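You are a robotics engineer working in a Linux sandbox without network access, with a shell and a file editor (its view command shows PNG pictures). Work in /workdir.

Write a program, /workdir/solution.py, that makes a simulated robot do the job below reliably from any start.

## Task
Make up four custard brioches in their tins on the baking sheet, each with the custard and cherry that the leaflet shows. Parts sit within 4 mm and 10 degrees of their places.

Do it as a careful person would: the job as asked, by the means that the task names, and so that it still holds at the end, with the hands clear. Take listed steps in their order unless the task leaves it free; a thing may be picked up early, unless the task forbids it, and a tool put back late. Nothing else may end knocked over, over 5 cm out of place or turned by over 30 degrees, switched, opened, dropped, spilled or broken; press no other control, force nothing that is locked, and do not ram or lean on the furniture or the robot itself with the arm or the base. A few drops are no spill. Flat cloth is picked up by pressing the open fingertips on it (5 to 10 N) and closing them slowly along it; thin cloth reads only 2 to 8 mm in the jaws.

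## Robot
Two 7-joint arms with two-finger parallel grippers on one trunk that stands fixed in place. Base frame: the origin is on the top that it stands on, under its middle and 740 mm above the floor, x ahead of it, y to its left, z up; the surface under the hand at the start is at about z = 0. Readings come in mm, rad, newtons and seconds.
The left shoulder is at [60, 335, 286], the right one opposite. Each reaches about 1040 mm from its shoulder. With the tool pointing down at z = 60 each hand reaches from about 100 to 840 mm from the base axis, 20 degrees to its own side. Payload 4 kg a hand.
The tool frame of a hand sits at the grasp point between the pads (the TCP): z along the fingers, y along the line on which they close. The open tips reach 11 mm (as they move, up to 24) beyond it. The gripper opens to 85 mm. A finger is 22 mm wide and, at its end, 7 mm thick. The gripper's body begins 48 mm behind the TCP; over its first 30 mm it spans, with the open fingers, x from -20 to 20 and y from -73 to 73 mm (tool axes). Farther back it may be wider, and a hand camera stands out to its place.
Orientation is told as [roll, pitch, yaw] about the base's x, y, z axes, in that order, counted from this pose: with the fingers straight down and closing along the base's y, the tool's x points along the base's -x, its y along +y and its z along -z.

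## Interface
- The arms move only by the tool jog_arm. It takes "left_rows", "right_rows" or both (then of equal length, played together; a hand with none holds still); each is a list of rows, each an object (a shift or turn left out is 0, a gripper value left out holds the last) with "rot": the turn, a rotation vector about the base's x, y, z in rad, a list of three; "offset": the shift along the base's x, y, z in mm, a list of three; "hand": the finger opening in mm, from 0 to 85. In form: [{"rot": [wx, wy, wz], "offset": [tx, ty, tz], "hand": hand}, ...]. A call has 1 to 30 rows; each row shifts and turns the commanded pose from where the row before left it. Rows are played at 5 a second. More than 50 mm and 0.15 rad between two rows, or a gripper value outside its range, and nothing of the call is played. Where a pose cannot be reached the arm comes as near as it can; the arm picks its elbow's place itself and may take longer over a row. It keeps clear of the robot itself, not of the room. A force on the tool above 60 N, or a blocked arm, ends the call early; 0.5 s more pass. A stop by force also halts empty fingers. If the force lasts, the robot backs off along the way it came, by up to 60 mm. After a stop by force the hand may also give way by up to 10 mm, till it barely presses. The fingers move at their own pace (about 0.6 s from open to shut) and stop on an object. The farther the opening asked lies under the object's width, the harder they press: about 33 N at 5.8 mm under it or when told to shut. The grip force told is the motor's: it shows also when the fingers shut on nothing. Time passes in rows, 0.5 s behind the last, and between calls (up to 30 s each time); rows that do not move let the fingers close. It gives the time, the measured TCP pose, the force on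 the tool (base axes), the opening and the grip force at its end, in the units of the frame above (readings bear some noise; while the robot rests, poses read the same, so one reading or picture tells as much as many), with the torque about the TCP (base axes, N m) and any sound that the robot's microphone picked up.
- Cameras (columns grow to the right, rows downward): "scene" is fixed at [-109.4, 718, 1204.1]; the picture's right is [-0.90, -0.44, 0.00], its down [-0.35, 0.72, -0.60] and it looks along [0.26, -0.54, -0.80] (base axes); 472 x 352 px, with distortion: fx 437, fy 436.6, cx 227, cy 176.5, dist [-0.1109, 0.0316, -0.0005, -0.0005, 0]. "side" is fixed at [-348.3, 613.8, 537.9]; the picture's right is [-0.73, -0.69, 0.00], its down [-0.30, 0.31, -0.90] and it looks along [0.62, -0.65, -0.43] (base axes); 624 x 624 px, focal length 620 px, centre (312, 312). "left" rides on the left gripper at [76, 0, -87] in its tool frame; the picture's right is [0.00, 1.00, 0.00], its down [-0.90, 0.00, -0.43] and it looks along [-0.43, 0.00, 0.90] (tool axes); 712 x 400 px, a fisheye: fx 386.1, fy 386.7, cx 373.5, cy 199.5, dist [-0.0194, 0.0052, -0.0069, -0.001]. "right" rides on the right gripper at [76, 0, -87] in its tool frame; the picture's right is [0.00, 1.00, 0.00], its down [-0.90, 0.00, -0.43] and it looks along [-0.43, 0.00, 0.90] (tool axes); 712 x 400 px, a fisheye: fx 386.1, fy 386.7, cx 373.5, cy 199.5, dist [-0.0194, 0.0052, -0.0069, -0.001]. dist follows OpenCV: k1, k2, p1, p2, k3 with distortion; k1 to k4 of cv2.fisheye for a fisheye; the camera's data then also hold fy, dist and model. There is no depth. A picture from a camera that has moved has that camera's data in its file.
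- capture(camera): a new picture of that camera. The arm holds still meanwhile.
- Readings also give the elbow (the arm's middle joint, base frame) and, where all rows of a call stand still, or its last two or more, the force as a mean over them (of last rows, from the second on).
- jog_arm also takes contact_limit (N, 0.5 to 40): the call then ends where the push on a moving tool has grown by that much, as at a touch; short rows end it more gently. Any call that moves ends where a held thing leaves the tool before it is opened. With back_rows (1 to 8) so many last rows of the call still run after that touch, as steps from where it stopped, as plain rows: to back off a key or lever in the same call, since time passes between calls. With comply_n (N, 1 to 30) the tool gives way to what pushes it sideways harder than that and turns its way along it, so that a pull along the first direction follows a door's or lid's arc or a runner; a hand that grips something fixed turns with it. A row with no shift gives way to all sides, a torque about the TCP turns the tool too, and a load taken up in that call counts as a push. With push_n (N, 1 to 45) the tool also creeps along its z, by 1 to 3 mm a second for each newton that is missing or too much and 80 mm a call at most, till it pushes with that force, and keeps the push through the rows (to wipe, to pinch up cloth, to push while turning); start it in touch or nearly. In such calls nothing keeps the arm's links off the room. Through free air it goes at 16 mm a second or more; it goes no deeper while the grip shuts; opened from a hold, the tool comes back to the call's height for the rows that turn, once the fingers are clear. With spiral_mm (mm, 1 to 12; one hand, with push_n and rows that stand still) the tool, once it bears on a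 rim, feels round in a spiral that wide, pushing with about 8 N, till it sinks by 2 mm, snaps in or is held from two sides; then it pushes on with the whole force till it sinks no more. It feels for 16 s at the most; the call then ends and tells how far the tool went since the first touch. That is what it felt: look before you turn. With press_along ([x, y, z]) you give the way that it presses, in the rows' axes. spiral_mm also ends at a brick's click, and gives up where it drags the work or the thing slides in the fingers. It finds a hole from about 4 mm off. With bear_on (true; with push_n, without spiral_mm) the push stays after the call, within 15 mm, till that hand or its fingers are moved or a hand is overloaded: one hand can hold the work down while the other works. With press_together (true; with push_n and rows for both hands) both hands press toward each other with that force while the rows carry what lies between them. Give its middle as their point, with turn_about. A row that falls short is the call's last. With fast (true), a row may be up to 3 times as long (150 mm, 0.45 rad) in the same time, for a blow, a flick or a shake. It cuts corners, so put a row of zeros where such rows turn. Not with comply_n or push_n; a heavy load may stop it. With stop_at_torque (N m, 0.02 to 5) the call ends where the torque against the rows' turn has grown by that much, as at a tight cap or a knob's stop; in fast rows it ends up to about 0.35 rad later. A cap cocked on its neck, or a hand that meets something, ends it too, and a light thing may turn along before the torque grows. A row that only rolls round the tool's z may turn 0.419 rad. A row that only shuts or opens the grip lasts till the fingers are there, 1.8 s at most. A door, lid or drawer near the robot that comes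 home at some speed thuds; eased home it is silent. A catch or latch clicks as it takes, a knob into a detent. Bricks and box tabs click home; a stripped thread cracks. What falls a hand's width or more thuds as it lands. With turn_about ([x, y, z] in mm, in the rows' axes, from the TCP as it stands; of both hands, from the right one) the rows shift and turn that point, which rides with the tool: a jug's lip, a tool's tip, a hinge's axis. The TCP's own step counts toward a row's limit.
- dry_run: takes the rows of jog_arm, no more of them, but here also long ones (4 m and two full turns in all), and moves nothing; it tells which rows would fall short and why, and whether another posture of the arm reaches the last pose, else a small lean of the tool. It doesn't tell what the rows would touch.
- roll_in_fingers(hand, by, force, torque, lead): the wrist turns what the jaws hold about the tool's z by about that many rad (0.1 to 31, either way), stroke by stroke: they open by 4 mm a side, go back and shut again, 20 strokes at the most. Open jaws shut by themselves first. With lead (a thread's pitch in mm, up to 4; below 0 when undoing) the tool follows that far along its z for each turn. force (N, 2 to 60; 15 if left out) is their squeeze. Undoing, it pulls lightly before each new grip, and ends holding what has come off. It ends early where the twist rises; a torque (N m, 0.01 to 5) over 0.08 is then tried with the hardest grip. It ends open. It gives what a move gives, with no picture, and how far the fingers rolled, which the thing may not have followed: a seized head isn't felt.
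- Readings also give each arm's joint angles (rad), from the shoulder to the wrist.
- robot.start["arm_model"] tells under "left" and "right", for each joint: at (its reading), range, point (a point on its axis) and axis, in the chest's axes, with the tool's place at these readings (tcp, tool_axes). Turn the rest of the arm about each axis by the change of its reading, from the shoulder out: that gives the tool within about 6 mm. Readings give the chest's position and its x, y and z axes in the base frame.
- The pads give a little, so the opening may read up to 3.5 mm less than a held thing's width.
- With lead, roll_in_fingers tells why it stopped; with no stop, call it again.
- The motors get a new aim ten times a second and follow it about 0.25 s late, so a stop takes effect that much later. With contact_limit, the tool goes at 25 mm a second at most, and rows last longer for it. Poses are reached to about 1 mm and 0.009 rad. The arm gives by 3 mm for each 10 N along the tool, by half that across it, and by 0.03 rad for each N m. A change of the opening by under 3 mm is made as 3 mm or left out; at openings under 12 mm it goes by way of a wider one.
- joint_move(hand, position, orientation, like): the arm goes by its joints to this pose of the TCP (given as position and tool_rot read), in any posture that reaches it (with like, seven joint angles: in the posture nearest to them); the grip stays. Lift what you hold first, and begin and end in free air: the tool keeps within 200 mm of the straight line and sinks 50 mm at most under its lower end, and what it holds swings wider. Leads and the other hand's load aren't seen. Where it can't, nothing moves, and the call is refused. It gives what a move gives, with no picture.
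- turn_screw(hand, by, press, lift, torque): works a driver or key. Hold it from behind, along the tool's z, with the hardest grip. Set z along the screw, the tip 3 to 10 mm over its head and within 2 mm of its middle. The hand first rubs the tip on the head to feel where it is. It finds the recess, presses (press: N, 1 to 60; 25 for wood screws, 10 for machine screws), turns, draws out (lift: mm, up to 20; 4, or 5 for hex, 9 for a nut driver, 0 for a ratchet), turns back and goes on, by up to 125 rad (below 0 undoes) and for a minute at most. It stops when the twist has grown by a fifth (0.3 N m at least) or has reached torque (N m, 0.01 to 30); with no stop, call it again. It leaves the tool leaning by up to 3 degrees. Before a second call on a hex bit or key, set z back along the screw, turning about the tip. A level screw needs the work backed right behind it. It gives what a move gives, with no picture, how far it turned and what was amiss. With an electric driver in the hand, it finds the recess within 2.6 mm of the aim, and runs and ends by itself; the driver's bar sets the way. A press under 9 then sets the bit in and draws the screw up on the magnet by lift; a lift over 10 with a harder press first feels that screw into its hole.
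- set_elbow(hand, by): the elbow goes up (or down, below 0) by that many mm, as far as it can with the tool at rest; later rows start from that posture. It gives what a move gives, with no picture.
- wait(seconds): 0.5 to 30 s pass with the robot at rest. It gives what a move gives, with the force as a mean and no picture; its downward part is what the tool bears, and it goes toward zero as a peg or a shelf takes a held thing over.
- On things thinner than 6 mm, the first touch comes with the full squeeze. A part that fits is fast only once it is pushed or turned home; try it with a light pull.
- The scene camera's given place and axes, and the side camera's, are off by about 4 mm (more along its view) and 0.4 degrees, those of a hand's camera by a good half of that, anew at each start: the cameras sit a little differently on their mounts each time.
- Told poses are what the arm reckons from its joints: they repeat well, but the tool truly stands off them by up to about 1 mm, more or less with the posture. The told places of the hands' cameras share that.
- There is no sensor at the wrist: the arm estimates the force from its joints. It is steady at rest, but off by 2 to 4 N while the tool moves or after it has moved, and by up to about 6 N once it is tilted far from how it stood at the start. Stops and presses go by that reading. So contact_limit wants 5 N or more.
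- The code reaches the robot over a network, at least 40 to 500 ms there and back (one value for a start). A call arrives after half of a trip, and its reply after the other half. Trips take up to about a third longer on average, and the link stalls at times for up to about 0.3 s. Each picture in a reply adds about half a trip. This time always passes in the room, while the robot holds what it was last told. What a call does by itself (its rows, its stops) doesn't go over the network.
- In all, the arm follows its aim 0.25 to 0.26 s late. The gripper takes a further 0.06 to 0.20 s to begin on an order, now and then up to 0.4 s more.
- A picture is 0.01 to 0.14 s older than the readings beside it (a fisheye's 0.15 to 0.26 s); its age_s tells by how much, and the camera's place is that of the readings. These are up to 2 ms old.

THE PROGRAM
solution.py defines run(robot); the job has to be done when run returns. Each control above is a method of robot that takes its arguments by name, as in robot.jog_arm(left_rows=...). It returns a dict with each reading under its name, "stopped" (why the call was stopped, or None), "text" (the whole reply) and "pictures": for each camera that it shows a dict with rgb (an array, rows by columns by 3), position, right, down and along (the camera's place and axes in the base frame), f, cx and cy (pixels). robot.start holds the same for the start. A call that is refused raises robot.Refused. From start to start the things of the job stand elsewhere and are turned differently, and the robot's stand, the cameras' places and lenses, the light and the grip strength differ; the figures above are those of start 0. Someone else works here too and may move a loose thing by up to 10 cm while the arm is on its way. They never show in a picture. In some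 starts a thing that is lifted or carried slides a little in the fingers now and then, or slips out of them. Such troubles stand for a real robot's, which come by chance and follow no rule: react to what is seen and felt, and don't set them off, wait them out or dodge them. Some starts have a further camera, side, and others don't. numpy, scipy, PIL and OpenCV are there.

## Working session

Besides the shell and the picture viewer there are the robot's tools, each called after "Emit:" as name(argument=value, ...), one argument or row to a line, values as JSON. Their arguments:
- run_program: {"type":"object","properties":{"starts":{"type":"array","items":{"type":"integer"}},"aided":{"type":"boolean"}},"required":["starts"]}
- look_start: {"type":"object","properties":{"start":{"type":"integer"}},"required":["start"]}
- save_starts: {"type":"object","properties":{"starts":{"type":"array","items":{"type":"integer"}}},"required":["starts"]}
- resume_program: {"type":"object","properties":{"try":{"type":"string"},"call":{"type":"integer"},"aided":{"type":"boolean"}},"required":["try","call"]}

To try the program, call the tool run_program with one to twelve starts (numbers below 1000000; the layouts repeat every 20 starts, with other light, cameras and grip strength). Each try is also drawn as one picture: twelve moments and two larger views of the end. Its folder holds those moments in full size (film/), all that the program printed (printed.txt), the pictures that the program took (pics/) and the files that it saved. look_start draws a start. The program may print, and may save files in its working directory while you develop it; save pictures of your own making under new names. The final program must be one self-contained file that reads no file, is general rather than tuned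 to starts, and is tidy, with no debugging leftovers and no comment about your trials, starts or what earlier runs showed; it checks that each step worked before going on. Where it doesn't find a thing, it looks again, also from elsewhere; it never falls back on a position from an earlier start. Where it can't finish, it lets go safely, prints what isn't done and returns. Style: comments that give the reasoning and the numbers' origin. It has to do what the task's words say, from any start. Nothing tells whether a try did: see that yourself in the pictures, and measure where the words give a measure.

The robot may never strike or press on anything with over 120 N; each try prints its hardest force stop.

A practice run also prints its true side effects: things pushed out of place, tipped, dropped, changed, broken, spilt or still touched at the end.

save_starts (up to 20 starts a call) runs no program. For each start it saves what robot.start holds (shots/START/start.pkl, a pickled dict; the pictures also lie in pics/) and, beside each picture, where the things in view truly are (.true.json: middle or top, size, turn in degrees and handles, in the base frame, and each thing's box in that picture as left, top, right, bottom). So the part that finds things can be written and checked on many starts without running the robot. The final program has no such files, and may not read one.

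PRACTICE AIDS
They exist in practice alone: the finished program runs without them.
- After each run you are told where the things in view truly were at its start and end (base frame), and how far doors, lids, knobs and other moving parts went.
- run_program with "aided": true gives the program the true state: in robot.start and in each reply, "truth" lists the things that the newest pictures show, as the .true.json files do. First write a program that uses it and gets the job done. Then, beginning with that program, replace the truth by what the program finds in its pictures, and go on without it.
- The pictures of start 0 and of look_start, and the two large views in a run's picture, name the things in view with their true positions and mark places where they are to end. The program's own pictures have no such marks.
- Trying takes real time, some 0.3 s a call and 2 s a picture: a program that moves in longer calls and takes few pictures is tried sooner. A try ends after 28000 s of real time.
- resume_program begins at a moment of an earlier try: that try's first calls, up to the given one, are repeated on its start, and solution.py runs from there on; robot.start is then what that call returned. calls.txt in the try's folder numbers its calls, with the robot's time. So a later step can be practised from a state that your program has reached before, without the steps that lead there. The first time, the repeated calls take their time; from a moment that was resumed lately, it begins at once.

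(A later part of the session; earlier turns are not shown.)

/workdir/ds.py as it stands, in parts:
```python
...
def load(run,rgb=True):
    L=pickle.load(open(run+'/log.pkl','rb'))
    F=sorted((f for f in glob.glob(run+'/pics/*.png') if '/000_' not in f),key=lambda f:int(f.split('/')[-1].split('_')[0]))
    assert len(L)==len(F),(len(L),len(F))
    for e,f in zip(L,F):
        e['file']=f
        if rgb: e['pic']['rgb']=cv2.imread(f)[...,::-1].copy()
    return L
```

Emit:
run_program(
  starts=[700,701,702,703,704,705,706,707,708,709],
)

```text
start 700: the program ran to its end; ended at 792 s after 610 calls; force stops 0; side effects: none; picture: runs/024_start700/film.png
truly, at the start (base frame, mm): ringed baking sheet middle [345.0, -100.0, 19.0], turned -90.0 degrees; silver fluted tin middle [165.0, 40.0, 19.0], turned -173.0 degrees; hollowed dough ball middle [185.0, 147.0, 32.0], turned 7.0 degrees; set vanilla custard middle [465.0, -245.0, 23.0], turned -80.0 degrees; red candied cherry middle [300.0, -280.0, 21.0], turned -90.0 degrees; silver fluted tin middle [270.0, 357.0, 25.0], turned -177.0 degrees; hollowed dough ball middle [476.0, 275.0, 32.0], turned -15.0 degrees; set vanilla custard middle [470.0, -344.0, 23.0], turned -46.0 degrees; red candied cherry middle [240.0, -345.0, 21.0], turned -90.0 degrees; black fluted tin middle [385.0, 245.0, 25.0], turned 153.0 degrees; hollowed dough ball middle [461.0, -552.0, 32.0], turned 157.0 degrees; set chocolate custard middle [348.0, -417.0, 23.0], turned -135.0 degrees; green candied cherry middle [240.0, -280.0, 21.0], turned -90.0 degrees; black fluted tin middle [505.0, 180.0, 25.0], turned -53.0 degrees; hollowed dough ball middle [276.0, -401.0, 32.0], turned -122.0 degrees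; set chocolate custard middle [368.0, -354.0, 23.0], turned 28.0 degrees
truly, at the end (base frame, mm): ringed baking sheet middle [345.0, -100.0, 19.0], turned -90.0 degrees; silver fluted tin middle [394.0, -150.0, 29.0], turned -169.0 degrees; hollowed dough ball middle [295.0, -51.0, 39.0], turned 9.0 degrees; set vanilla custard middle [295.0, -51.0, 58.0], turned -78.0 degrees; red candied cherry middle [295.0, -52.0, 72.0], turned -89.0 degrees; silver fluted tin middle [295.0, -51.0, 29.0], turned -177.0 degrees; hollowed dough ball middle [395.0, -51.0, 39.0], turned -15.0 degrees; set vanilla custard middle [395.0, -150.0, 58.0], turned -47.0 degrees; red candied cherry middle [395.0, -150.0, 72.0], turned -91.0 degrees; black fluted tin middle [294.0, -149.0, 29.0], turned 153.0 degrees; hollowed dough ball middle [294.0, -151.0, 39.0], turned 160.0 degrees; set chocolate custard middle [296.0, -151.0, 58.0], turned -135.0 degrees; green candied cherry middle [394.0, -50.0, 72.0], turned -92.0 degrees; black fluted tin middle [395.0, -49.0, 29.0], turned -52.0 degrees; hollowed dough ball middle [394.0, -150.0, 39.0], turned -122.0 degrees; set chocolate custard middle [395.0, -50.0, 58.0], turned 28.0 degrees
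All four brioches are made up.

start 701: the program ran to its end; ended at 936 s after 696 calls; force stops 0; side effects: none; picture: runs/024_start701/film.png
truly, at the start (base frame, mm): ringed baking sheet middle [331.0, -94.0, 19.0], turned -91.0 degrees; silver fluted tin middle [176.0, 214.0, 25.0], turned 11.0 degrees; hollowed dough ball middle [474.0, 155.0, 32.0], turned 97.0 degrees; set vanilla custard middle [488.0, -65.0, 23.0], turned -7.0 degrees; red candied cherry middle [283.0, -273.0, 21.0], turned -91.0 degrees; silver fluted tin middle [419.0, 353.0, 25.0], turned -58.0 degrees; hollowed dough ball middle [317.0, 307.0, 32.0], turned -109.0 degrees; set vanilla custard middle [235.0, -408.0, 23.0], turned -110.0 degrees; red candied cherry middle [222.0, -337.0, 21.0], turned -91.0 degrees; black fluted tin middle [201.0, 327.0, 25.0], turned -89.0 degrees; hollowed dough ball middle [484.0, -435.0, 32.0], turned 56.0 degrees; set chocolate custard middle [361.0, -341.0, 23.0], turned -114.0 degrees; green candied cherry middle [223.0, -272.0, 21.0], turned -91.0 degrees; black fluted tin middle [522.0, 236.0, 20.0], turned -38.0 degrees; hollowed dough ball middle [312.0, -472.0, 32.0], turned 37.0 degrees; set chocolate custard middle [287.0, -584.0, 13.0], turned -175.0 degrees
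truly, at the end (base frame, mm): ringed baking sheet middle [331.0, -94.0, 19.0], turned -91.0 degrees; silver fluted tin middle [283.0, -42.0, 29.0], turned 11.0 degrees; hollowed dough ball middle [282.0, -44.0, 39.0], turned 98.0 degrees; set vanilla custard middle [282.0, -44.0, 58.0], turned -8.0 degrees; red candied cherry middle [282.0, -44.0, 72.0], turned -90.0 degrees; silver fluted tin middle [381.0, -146.0, 29.0], turned -58.0 degrees; hollowed dough ball middle [383.0, -46.0, 39.0], turned -105.0 degrees; set vanilla custard middle [380.0, -144.0, 58.0], turned -109.0 degrees; red candied cherry middle [380.0, -144.0, 72.0], turned -91.0 degrees; black fluted tin middle [382.0, -46.0, 29.0], turned -135.0 degrees; hollowed dough ball middle [380.0, -145.0, 39.0], turned 55.0 degrees; set chocolate custard middle [382.0, -46.0, 58.0], turned -113.0 degrees; green candied cherry middle [382.0, -46.0, 72.0], turned -93.0 degrees; black fluted tin middle [281.0, -143.0, 29.0], turned 45.0 degrees; hollowed dough ball middle [281.0, -143.0, 39.0], turned 38.0 degrees; set chocolate custard middle [280.0, -143.0, 58.0], turned 165.0 degrees
Taking stock: the silver tin isn't where it was.
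Taking stock: the part has slipped out of the fingers.
All four brioches are made up.

start 702: the program ran to its end; ended at 965 s after 721 calls; force stops 0; side effects: none; picture: runs/024_start702/film.png
truly, at the start (base frame, mm): ringed baking sheet middle [345.0, -100.0, 19.0], turned -90.0 degrees; silver fluted tin middle [249.0, 268.0, 25.0], turned -27.0 degrees; hollowed dough ball middle [366.0, 386.0, 22.0], turned 118.0 degrees; set vanilla custard middle [490.0, -73.0, 23.0], turned -18.0 degrees; red candied cherry middle [300.0, -280.0, 21.0], turned -90.0 degrees; silver fluted tin middle [167.0, -39.0, 19.0], turned 109.0 degrees; hollowed dough ball middle [498.0, 194.0, 32.0], turned -5.0 degrees; set vanilla custard middle [509.0, -375.0, 23.0], turned 72.0 degrees; red candied cherry middle [240.0, -345.0, 21.0], turned -90.0 degrees; black fluted tin middle [237.0, 85.0, 25.0], turned -62.0 degrees; hollowed dough ball middle [303.0, -547.0, 32.0], turned -106.0 degrees; set chocolate custard middle [372.0, -331.0, 23.0], turned -130.0 degrees; green candied cherry middle [240.0, -280.0, 21.0], turned -90.0 degrees; black fluted tin middle [397.0, 275.0, 25.0], turned 139.0 degrees; hollowed dough ball middle [220.0, -494.0, 32.0], turned -79.0 degrees; set chocolate custard middle [183.0, -305.0, 23.0], turned 46.0 degrees
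truly, at the end (base frame, mm): ringed baking sheet middle [345.0, -100.0, 19.0], turned -90.0 degrees; silver fluted tin middle [296.0, -50.0, 29.0], turned -27.0 degrees; hollowed dough ball middle [296.0, -149.0, 39.0], turned 106.0 degrees; set vanilla custard middle [296.0, -50.0, 58.0], turned -17.0 degrees; red candied cherry middle [295.0, -50.0, 72.0], turned -90.0 degrees; silver fluted tin middle [395.0, -150.0, 29.0], turned 106.0 degrees; hollowed dough ball middle [296.0, -50.0, 39.0], turned -6.0 degrees; set vanilla custard middle [395.0, -149.0, 58.0], turned 72.0 degrees; red candied cherry middle [395.0, -149.0, 72.0], turned -92.0 degrees; black fluted tin middle [394.0, -51.0, 29.0], turned -63.0 degrees; hollowed dough ball middle [395.0, -50.0, 39.0], turned -105.0 degrees; set chocolate custard middle [395.0, -50.0, 58.0], turned -132.0 degrees; green candied cherry middle [395.0, -50.0, 72.0], turned -90.0 degrees; black fluted tin middle [295.0, -150.0, 29.0], turned 138.0 degrees; hollowed dough ball middle [396.0, -149.0, 39.0], turned -65.0 degrees; set chocolate custard middle [295.0, -150.0, 58.0], turned 1.0 degrees
Taking stock: the part has slipped out of the fingers.
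All four brioches are made up.

start 703: the program ran to its end; ended at 666 s after 613 calls; force stops 0; side effects: none; picture: runs/024_start703/film.png
truly, at the start (base frame, mm): ringed baking sheet middle [345.0, 100.0, 19.0], turned -90.0 degrees; silver fluted tin middle [167.0, 114.0, 19.0], turned -17.0 degrees; hollowed dough ball middle [324.0, 424.0, 32.0], turned 101.0 degrees; set vanilla custard middle [493.0, 51.0, 23.0], turned -128.0 degrees; red candied cherry middle [300.0, -80.0, 21.0], turned -90.0 degrees; silver fluted tin middle [297.0, 540.0, 25.0], turned 170.0 degrees; hollowed dough ball middle [207.0, 261.0, 32.0], turned 137.0 degrees; set vanilla custard middle [367.0, -193.0, 23.0], turned 2.0 degrees; red candied cherry middle [240.0, -145.0, 21.0], turned -90.0 degrees; black fluted tin middle [324.0, 257.0, 25.0], turned 96.0 degrees; hollowed dough ball middle [452.0, -310.0, 32.0], turned 25.0 degrees; set chocolate custard middle [249.0, -220.0, 23.0], turned 114.0 degrees; green candied cherry middle [240.0, -80.0, 21.0], turned -90.0 degrees; black fluted tin middle [460.0, 407.0, 25.0], turned -52.0 degrees; hollowed dough ball middle [465.0, -147.0, 32.0], turned -8.0 degrees; set chocolate custard middle [454.0, -211.0, 23.0], turned 105.0 degrees
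truly, at the end (base frame, mm): ringed baking sheet middle [345.0, 100.0, 19.0], turned -90.0 degrees; silver fluted tin middle [394.0, 49.0, 29.0], turned -15.0 degrees; hollowed dough ball middle [396.0, 151.0, 39.0], turned 104.0 degrees; set vanilla custard middle [295.0, 150.0, 58.0], turned -128.0 degrees; red candied cherry middle [295.0, 150.0, 72.0], turned -90.0 degrees; silver fluted tin middle [295.0, 150.0, 29.0], turned 168.0 degrees; hollowed dough ball middle [296.0, 151.0, 39.0], turned 134.0 degrees; set vanilla custard middle [395.0, 50.0, 58.0], turned 2.0 degrees; red candied cherry middle [395.0, 50.0, 72.0], turned -90.0 degrees; black fluted tin middle [395.0, 150.0, 29.0], turned 95.0 degrees; hollowed dough ball middle [296.0, 50.0, 39.0], turned 24.0 degrees; set chocolate custard middle [295.0, 51.0, 58.0], turned 113.0 degrees; green candied cherry middle [395.0, 150.0, 72.0], turned -89.0 degrees; black fluted tin middle [295.0, 51.0, 29.0], turned -50.0 degrees; hollowed dough ball middle [395.0, 49.0, 39.0], turned -10.0 degrees; set chocolate custard middle [395.0, 150.0, 58.0], turned 105.0 degrees
All four brioches are made up.

start 704: the program ran to its end; ended at 950 s after 633 calls; force stops 0; side effects: none; picture: runs/024_start704/film.png
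truly, at the start (base frame, mm): ringed baking sheet middle [314.0, -69.0, 19.0], turned -89.0 degrees; silver fluted tin middle [337.0, 177.0, 25.0], turned -165.0 degrees; hollowed dough ball middle [199.0, 308.0, 32.0], turned 55.0 degrees; set vanilla custard middle [465.0, -53.0, 23.0], turned -153.0 degrees; red candied cherry middle [273.0, -250.0, 21.0], turned -89.0 degrees; silver fluted tin middle [484.0, 199.0, 20.0], turned 85.0 degrees; hollowed dough ball middle [275.0, 365.0, 32.0], turned -74.0 degrees; set vanilla custard middle [245.0, -368.0, 23.0], turned -24.0 degrees; red candied cherry middle [215.0, -316.0, 21.0], turned -89.0 degrees; black fluted tin middle [185.0, 201.0, 25.0], turned -108.0 degrees; hollowed dough ball middle [379.0, -370.0, 32.0], turned 89.0 degrees; set chocolate custard middle [288.0, -562.0, 13.0], turned -167.0 degrees; green candied cherry middle [213.0, -251.0, 21.0], turned -89.0 degrees; black fluted tin middle [450.0, 355.0, 25.0], turned 65.0 degrees; hollowed dough ball middle [470.0, -464.0, 32.0], turned 39.0 degrees; set chocolate custard middle [170.0, -262.0, 23.0], turned 125.0 degrees
truly, at the end (base frame, mm): ringed baking sheet middle [314.0, -69.0, 19.0], turned -89.0 degrees; silver fluted tin middle [263.0, -19.0, 29.0], turned -165.0 degrees; hollowed dough ball middle [264.0, -20.0, 39.0], turned 42.0 degrees; set vanilla custard middle [262.0, -21.0, 58.0], turned -154.0 degrees; red candied cherry middle [263.0, -21.0, 72.0], turned -89.0 degrees; silver fluted tin middle [364.0, -118.0, 29.0], turned 82.0 degrees; hollowed dough ball middle [363.0, -16.0, 39.0], turned -76.0 degrees; set vanilla custard middle [364.0, -117.0, 58.0], turned -22.0 degrees; red candied cherry middle [364.0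, -117.0, 72.0], turned -74.0 degrees; black fluted tin middle [362.0, -18.0, 29.0], turned -106.0 degrees; hollowed dough ball middle [364.0, -117.0, 39.0], turned 89.0 degrees; set chocolate custard middle [264.0, -120.0, 58.0], turned -105.0 degrees; green candied cherry middle [362.0, -17.0, 72.0], turned -87.0 degrees; black fluted tin middle [264.0, -120.0, 29.0], turned 65.0 degrees; hollowed dough ball middle [265.0, -119.0, 39.0], turned 39.0 degrees; set chocolate custard middle [362.0, -17.0, 58.0], turned 155.0 degrees
All four brioches are made up.

start 705: the program ran to its end; ended at 675 s after 556 calls; force stops 0; side effects: none; picture: runs/024_start705/film.png
truly, at the start (base frame, mm): ringed baking sheet middle [329.0, -25.0, 19.0], turned -90.0 degrees; silver fluted tin middle [187.0, 175.0, 25.0], turned -164.0 degrees; hollowed dough ball middle [295.0, 412.0, 32.0], turned -174.0 degrees; set vanilla custard middle [450.0, -169.0, 23.0], turned -71.0 degrees; red candied cherry middle [285.0, -205.0, 21.0], turned -90.0 degrees; silver fluted tin middle [177.0, -22.0, 25.0], turned -178.0 degrees; hollowed dough ball middle [178.0, 335.0, 32.0], turned 122.0 degrees; set vanilla custard middle [241.0, -498.0, 11.0], turned 176.0 degrees; red candied cherry middle [225.0, -270.0, 21.0], turned -90.0 degrees; black fluted tin middle [228.0, 257.0, 25.0], turned -4.0 degrees; hollowed dough ball middle [403.0, -479.0, 32.0], turned 151.0 degrees; set chocolate custard middle [307.0, -431.0, 23.0], turned 5.0 degrees; green candied cherry middle [225.0, -205.0, 21.0], turned -90.0 degrees; black fluted tin middle [378.0, 317.0, 25.0], turned 71.0 degrees; hollowed dough ball middle [416.0, -338.0, 32.0], turned -150.0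 degrees; set chocolate custard middle [454.0, -410.0, 23.0], turned 99.0 degrees
truly, at the end (base frame, mm): ringed baking sheet middle [329.0, -25.0, 19.0], turned -90.0 degrees; silver fluted tin middle [378.0, -75.0, 29.0], turned -164.0 degrees; hollowed dough ball middle [378.0, 26.0, 39.0], turned -173.0 degrees; set vanilla custard middle [277.0, 25.0, 58.0], turned -72.0 degrees; red candied cherry middle [278.0, 26.0, 73.0], turned -92.0 degrees; silver fluted tin middle [279.0, 26.0, 29.0], turned -178.0 degrees; hollowed dough ball middle [278.0, 25.0, 39.0], turned 112.0 degrees; set vanilla custard middle [378.0, -75.0, 58.0], turned -167.0 degrees; red candied cherry middle [378.0, -75.0, 72.0], turned -91.0 degrees; black fluted tin middle [377.0, 25.0, 29.0], turned -4.0 degrees; hollowed dough ball middle [279.0, -75.0, 39.0], turned 151.0 degrees; set chocolate custard middle [278.0, -75.0, 58.0], turned 5.0 degrees; green candied cherry middle [377.0, 27.0, 72.0], turned -90.0 degrees; black fluted tin middle [279.0, -75.0, 29.0], turned 72.0 degrees; hollowed dough ball middle [378.0, -74.0, 39.0], turned -150.0 degrees; set chocolate custard middle [377.0, 27.0, 58.0], turned 99.0 degrees
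Taking stock: the dough ball isn't where it was.
All four brioches are made up.

start 706: the program ran to its end; ended at 995 s after 727 calls; force stops 0; side effects: none; picture: runs/024_start706/film.png
truly, at the start (base frame, mm): ringed baking sheet middle [345.0, -200.0, 19.0], turned -90.0 degrees; silver fluted tin middle [224.0, 78.0, 25.0], turned 1.0 degrees; hollowed dough ball middle [420.0, 3.0, 32.0], turned -103.0 degrees; set vanilla custard middle [491.0, -334.0, 23.0], turned 106.0 degrees; red candied cherry middle [300.0, -380.0, 21.0], turned -90.0 degrees; silver fluted tin middle [316.0, 109.0, 25.0], turned -99.0 degrees; hollowed dough ball middle [490.0, 49.0, 32.0], turned -91.0 degrees; set vanilla custard middle [388.0, -519.0, 23.0], turned 164.0 degrees; red candied cherry middle [240.0, -445.0, 21.0], turned -90.0 degrees; black fluted tin middle [402.0, 164.0, 25.0], turned 173.0 degrees; hollowed dough ball middle [297.0, -656.0, 32.0], turned 153.0 degrees; set chocolate custard middle [163.0, -326.0, 13.0], turned -90.0 degrees; green candied cherry middle [240.0, -380.0, 21.0], turned -90.0 degrees; black fluted tin middle [402.0, 281.0, 20.0], turned -9.0 degrees; hollowed dough ball middle [403.0, -659.0, 32.0], turned 81.0 degrees; set chocolate custard middle [502.0, -471.0, 23.0], turned -46.0 degrees
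truly, at the end (base frame, mm): ringed baking sheet middle [345.0, -200.0, 19.0], turned -90.0 degrees; silver fluted tin middle [295.0, -149.0, 29.0], turned 0.0 degrees; hollowed dough ball middle [296.0, -149.0, 39.0], turned -105.0 degrees; set vanilla custard middle [295.0, -150.0, 58.0], turned 106.0 degrees; red candied cherry middle [295.0, -150.0, 72.0], turned -88.0 degrees; silver fluted tin middle [395.0, -250.0, 29.0], turned -100.0 degrees; hollowed dough ball middle [396.0, -250.0, 39.0], turned -92.0 degrees; set vanilla custard middle [395.0, -251.0, 58.0], turned 165.0 degrees; red candied cherry middle [395.0, -251.0, 72.0], turned -91.0 degrees; black fluted tin middle [395.0, -150.0, 29.0], turned 172.0 degrees; hollowed dough ball middle [295.0, -251.0, 39.0], turned 153.0 degrees; set chocolate custard middle [294.0, -251.0, 58.0], turned -44.0 degrees; green candied cherry middle [395.0, -151.0, 72.0], turned -91.0 degrees; black fluted tin middle [296.0, -250.0, 29.0], turned -75.0 degrees; hollowed dough ball middle [395.0, -150.0, 39.0], turned 79.0 degrees; set chocolate custard middle [395.0, -151.0, 58.0], turned -46.0 degrees
All four brioches are made up.

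start 707: the program ran to its end; ended at 824 s after 581 calls; force stops 0; side effects: none; picture: runs/024_start707/film.png
truly, at the start (base frame, mm): ringed baking sheet middle [345.0, -200.0, 19.0], turned -90.0 degrees; silver fluted tin middle [234.0, 258.0, 25.0], turned 163.0 degrees; hollowed dough ball middle [243.0, -32.0, 32.0], turned -74.0 degrees; set vanilla custard middle [485.0, -400.0, 23.0], turned 177.0 degrees; red candied cherry middle [300.0, -380.0, 21.0], turned -90.0 degrees; silver fluted tin middle [470.0, 225.0, 25.0], turned -27.0 degrees; hollowed dough ball middle [509.0, 136.0, 32.0], turned 180.0 degrees; set vanilla custard middle [467.0, -611.0, 23.0], turned -169.0 degrees; red candied cherry middle [240.0, -445.0, 21.0], turned -90.0 degrees; black fluted tin middle [455.0, 42.0, 25.0], turned 93.0 degrees; hollowed dough ball middle [306.0, -536.0, 32.0], turned -19.0 degrees; set chocolate custard middle [343.0, -651.0, 23.0], turned -105.0 degrees; green candied cherry middle [240.0, -380.0, 21.0], turned -90.0 degrees; black fluted tin middle [168.0, -164.0, 19.0], turned -18.0 degrees; hollowed dough ball middle [363.0, -462.0, 32.0], turned 172.0 degrees; set chocolate custard middle [165.0, -431.0, 11.0], turned -12.0 degrees
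truly, at the end (base frame, mm): ringed baking sheet middle [345.0, -200.0, 19.0], turned -90.0 degrees; silver fluted tin middle [296.0, -150.0, 29.0], turned 164.0 degrees; hollowed dough ball middle [296.0, -149.0, 39.0], turned -75.0 degrees; set vanilla custard middle [297.0, -149.0, 58.0], turned 175.0 degrees; red candied cherry middle [297.0, -149.0, 72.0], turned -90.0 degrees; silver fluted tin middle [394.0, -249.0, 29.0], turned -103.0 degrees; hollowed dough ball middle [395.0, -149.0, 39.0], turned 179.0 degrees; set vanilla custard middle [395.0, -250.0, 58.0], turned -170.0 degrees; red candied cherry middle [396.0, -250.0, 72.0], turned -92.0 degrees; black fluted tin middle [395.0, -150.0, 29.0], turned 93.0 degrees; hollowed dough ball middle [297.0, -250.0, 39.0], turned -18.0 degrees; set chocolate custard middle [296.0, -250.0, 58.0], turned -75.0 degrees; green candied cherry middle [395.0, -149.0, 72.0], turned -89.0 degrees; black fluted tin middle [295.0, -250.0, 29.0], turned -15.0 degrees; hollowed dough ball middle [396.0, -249.0, 39.0], turned 171.0 degrees; set chocolate custard middle [394.0, -149.0, 58.0], turned -13.0 degrees
All four brioches are made up.

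start 708: the program ran to its end; ended at 1026 s after 742 calls; force stops 0; side effects: none; picture: runs/024_start708/film.png
truly, at the start (base frame, mm): ringed baking sheet middle [338.0, -151.0, 19.0], turned -90.0 degrees; silver fluted tin middle [230.0, 60.0, 25.0], turned -99.0 degrees; hollowed dough ball middle [485.0, 161.0, 32.0], turned 139.0 degrees; set vanilla custard middle [455.0, -368.0, 23.0], turned 25.0 degrees; red candied cherry middle [293.0, -331.0, 21.0], turned -90.0 degrees; silver fluted tin middle [354.0, 152.0, 25.0], turned 124.0 degrees; hollowed dough ball middle [224.0, 234.0, 32.0], turned 18.0 degrees; set vanilla custard middle [489.0, -415.0, 23.0], turned -111.0 degrees; red candied cherry middle [233.0, -396.0, 21.0], turned -90.0 degrees; black fluted tin middle [154.0, -19.0, 21.0], turned -37.0 degrees; hollowed dough ball middle [339.0, -636.0, 22.0], turned -176.0 degrees; set chocolate custard middle [438.0, -550.0, 23.0], turned 35.0 degrees; green candied cherry middle [233.0, -331.0, 21.0], turned -90.0 degrees; black fluted tin middle [453.0, 265.0, 25.0], turned -72.0 degrees; hollowed dough ball middle [243.0, -487.0, 32.0], turned 123.0 degrees; set chocolate custard middle [374.0, -424.0, 23.0], turned 14.0 degrees
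truly, at the end (base frame, mm): ringed baking sheet middle [338.0, -151.0, 19.0], turned -90.0 degrees; silver fluted tin middle [288.0, -101.0, 29.0], turned -100.0 degrees; hollowed dough ball middle [289.0, -101.0, 39.0], turned 139.0 degrees; set vanilla custard middle [289.0, -101.0, 58.0], turned 24.0 degrees; red candied cherry middle [289.0, -101.0, 72.0], turned -91.0 degrees; silver fluted tin middle [388.0, -200.0, 29.0], turned 178.0 degrees; hollowed dough ball middle [389.0, -100.0, 39.0], turned 17.0 degrees; set vanilla custard middle [388.0, -202.0, 58.0], turned -111.0 degrees; red candied cherry middle [388.0, -202.0, 72.0], turned -91.0 degrees; black fluted tin middle [287.0, -201.0, 29.0], turned -15.0 degrees; hollowed dough ball middle [287.0, -201.0, 39.0], turned -105.0 degrees; set chocolate custard middle [287.0, -202.0, 58.0], turned 50.0 degrees; green candied cherry middle [389.0, -100.0, 72.0], turned -91.0 degrees; black fluted tin middle [388.0, -100.0, 29.0], turned -75.0 degrees; hollowed dough ball middle [388.0, -201.0, 39.0], turned 123.0 degrees; set chocolate custard middle [389.0, -100.0, 58.0], turned 14.0 degrees
Taking stock: the silver tin met something on its way down.
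Taking stock: the part has slipped out of the fingers.
All four brioches are made up.

start 709: the program ran to its end; ended at 803 s after 616 calls; force stops 0; side effects: none; picture: runs/024_start709/film.png
truly, at the start (base frame, mm): ringed baking sheet middle [345.0, -50.0, 19.0], turned -90.0 degrees; silver fluted tin middle [189.0, 278.0, 25.0], turned 94.0 degrees; hollowed dough ball middle [323.0, 139.0, 32.0], turned -56.0 degrees; set vanilla custard middle [445.0, -230.0, 23.0], turned -90.0 degrees; red candied cherry middle [300.0, -230.0, 21.0], turned -90.0 degrees; silver fluted tin middle [281.0, 424.0, 19.0], turned -97.0 degrees; hollowed dough ball middle [298.0, 249.0, 32.0], turned 18.0 degrees; set vanilla custard middle [373.0, -469.0, 23.0], turned -33.0 degrees; red candied cherry middle [240.0, -295.0, 21.0], turned -90.0 degrees; black fluted tin middle [287.0, 331.0, 25.0], turned -92.0 degrees; hollowed dough ball middle [220.0, -391.0, 32.0], turned 0.0 degrees; set chocolate custard middle [410.0, -523.0, 11.0], turned -6.0 degrees; green candied cherry middle [240.0, -230.0, 21.0], turned -90.0 degrees; black fluted tin middle [163.0, 102.0, 18.0], turned -166.0 degrees; hollowed dough ball middle [186.0, -216.0, 32.0], turned 108.0 degrees; set chocolate custard middle [428.0, -323.0, 23.0], turned 2.0 degrees
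truly, at the end (base frame, mm): ringed baking sheet middle [345.0, -50.0, 19.0], turned -90.0 degrees; silver fluted tin middle [294.0, 1.0, 29.0], turned 94.0 degrees; hollowed dough ball middle [295.0, 1.0, 39.0], turned -56.0 degrees; set vanilla custard middle [295.0, 1.0, 58.0], turned -89.0 degrees; red candied cherry middle [295.0, 1.0, 72.0], turned -89.0 degrees; silver fluted tin middle [395.0, -99.0, 29.0], turned -99.0 degrees; hollowed dough ball middle [395.0, 0.0, 39.0], turned 16.0 degrees; set vanilla custard middle [395.0, -100.0, 58.0], turned -34.0 degrees; red candied cherry middle [395.0, -100.0, 72.0], turned -91.0 degrees; black fluted tin middle [394.0, 0.0, 29.0], turned -105.0 degrees; hollowed dough ball middle [295.0, -100.0, 39.0], turned 1.0 degrees; set chocolate custard middle [295.0, -101.0, 58.0], turned 13.0 degrees; green candied cherry middle [395.0, 1.0, 73.0], turned -90.0 degrees; black fluted tin middle [295.0, -99.0, 29.0], turned -167.0 degrees; hollowed dough ball middle [395.0, -100.0, 39.0], turned 106.0 degrees; set chocolate custard middle [395.0, 0.0, 58.0], turned 3.0 degrees
All four brioches are made up.
```

```bash
cd /workdir; ls runs/024_start700 runs/024_start700/pics | tail -12; cat mos.py; tail -12 runs/024_start700/calls.txt | cut -c1-200
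```

```text
617_left.json
617_left.png
641_left.json
641_left.png
650_left.json
650_left.png
654_left.json
654_left.png
657_left.json
657_left.png
660_left.json
660_left.png
import sys,cv2,numpy as np,os
def mosaic(files,cols,out,scale=1.0,flip=True):
    ims=[]
    for f in files:
        im=cv2.imread(f)
        if flip and ('left' in f or 'right' in f): im=im[::-1,::-1].copy()
        im=cv2.resize(im,None,fx=scale,fy=scale,interpolation=cv2.INTER_CUBIC if scale>1 else cv2.INTER_AREA)
        cv2.putText(im,os.path.basename(f)[:-4],(5,im.shape[0]-8),0,0.5,(0,255,255),1)
        ims.append(im)
    H=max(i.shape[0] for i in ims);W=max(i.shape[1] for i in ims)
    ims=[cv2.copyMakeBorder(i,0,H-i.shape[0],0,W-i.shape[1],0) for i in ims]
    while len(ims)%cols: ims.append(np.zeros_like(ims[0]))
    cv2.imwrite(out,np.vstack([np.hstack(ims[r:r+cols]) for r in range(0,len(ims),cols)]))
if __name__=='__main__':
    mosaic(sys.argv[4:],int(sys.argv[2]),sys.argv[1],float(sys.argv[3]))
599 776.8 s capture
600 777.2 s dry_run
601 778.6 s jog_arm
602 780.8 s jog_arm
603 781.1 s capture
604 781.5 s dry_run
605 783.0 s jog_arm
606 783.3 s capture
607 783.6 s dry_run
608 785.2 s jog_arm
609 785.4 s capture
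610 791.9 s jog_arm
```

```bash
cd /workdir && cat > endpics.py <<'EOF'
import sys,glob,cv2,numpy as np
# endpics.py runprefix out : middle one of the last three pictures of every try
T=[]
for d in sorted(glob.glob(f'runs/{sys.argv[1]}_start*')):
    F=sorted(glob.glob(d+'/pics/*.png'),key=lambda f:int(f.split('/')[-1].split('_')[0]))
    F=[f for f in F if 'left' in f or 'right' in f]
    im=cv2.imread(F[-2])[::-1,::-1][30:370,150:550].copy()
    cv2.putText(im,d.split('start')[-1],(5,20),0,0.7,(0,255,255),2); T.append(im)
while len(T)%4: T.append(np.zeros_like(T[0]))
cv2.imwrite(sys.argv[2],np.vstack([np.hstack(T[i:i+4]) for i in range(0,len(T),4)]))
EOF
python3 endpics.py 024 /tmp/end024.png
```

```text
(no output)
```

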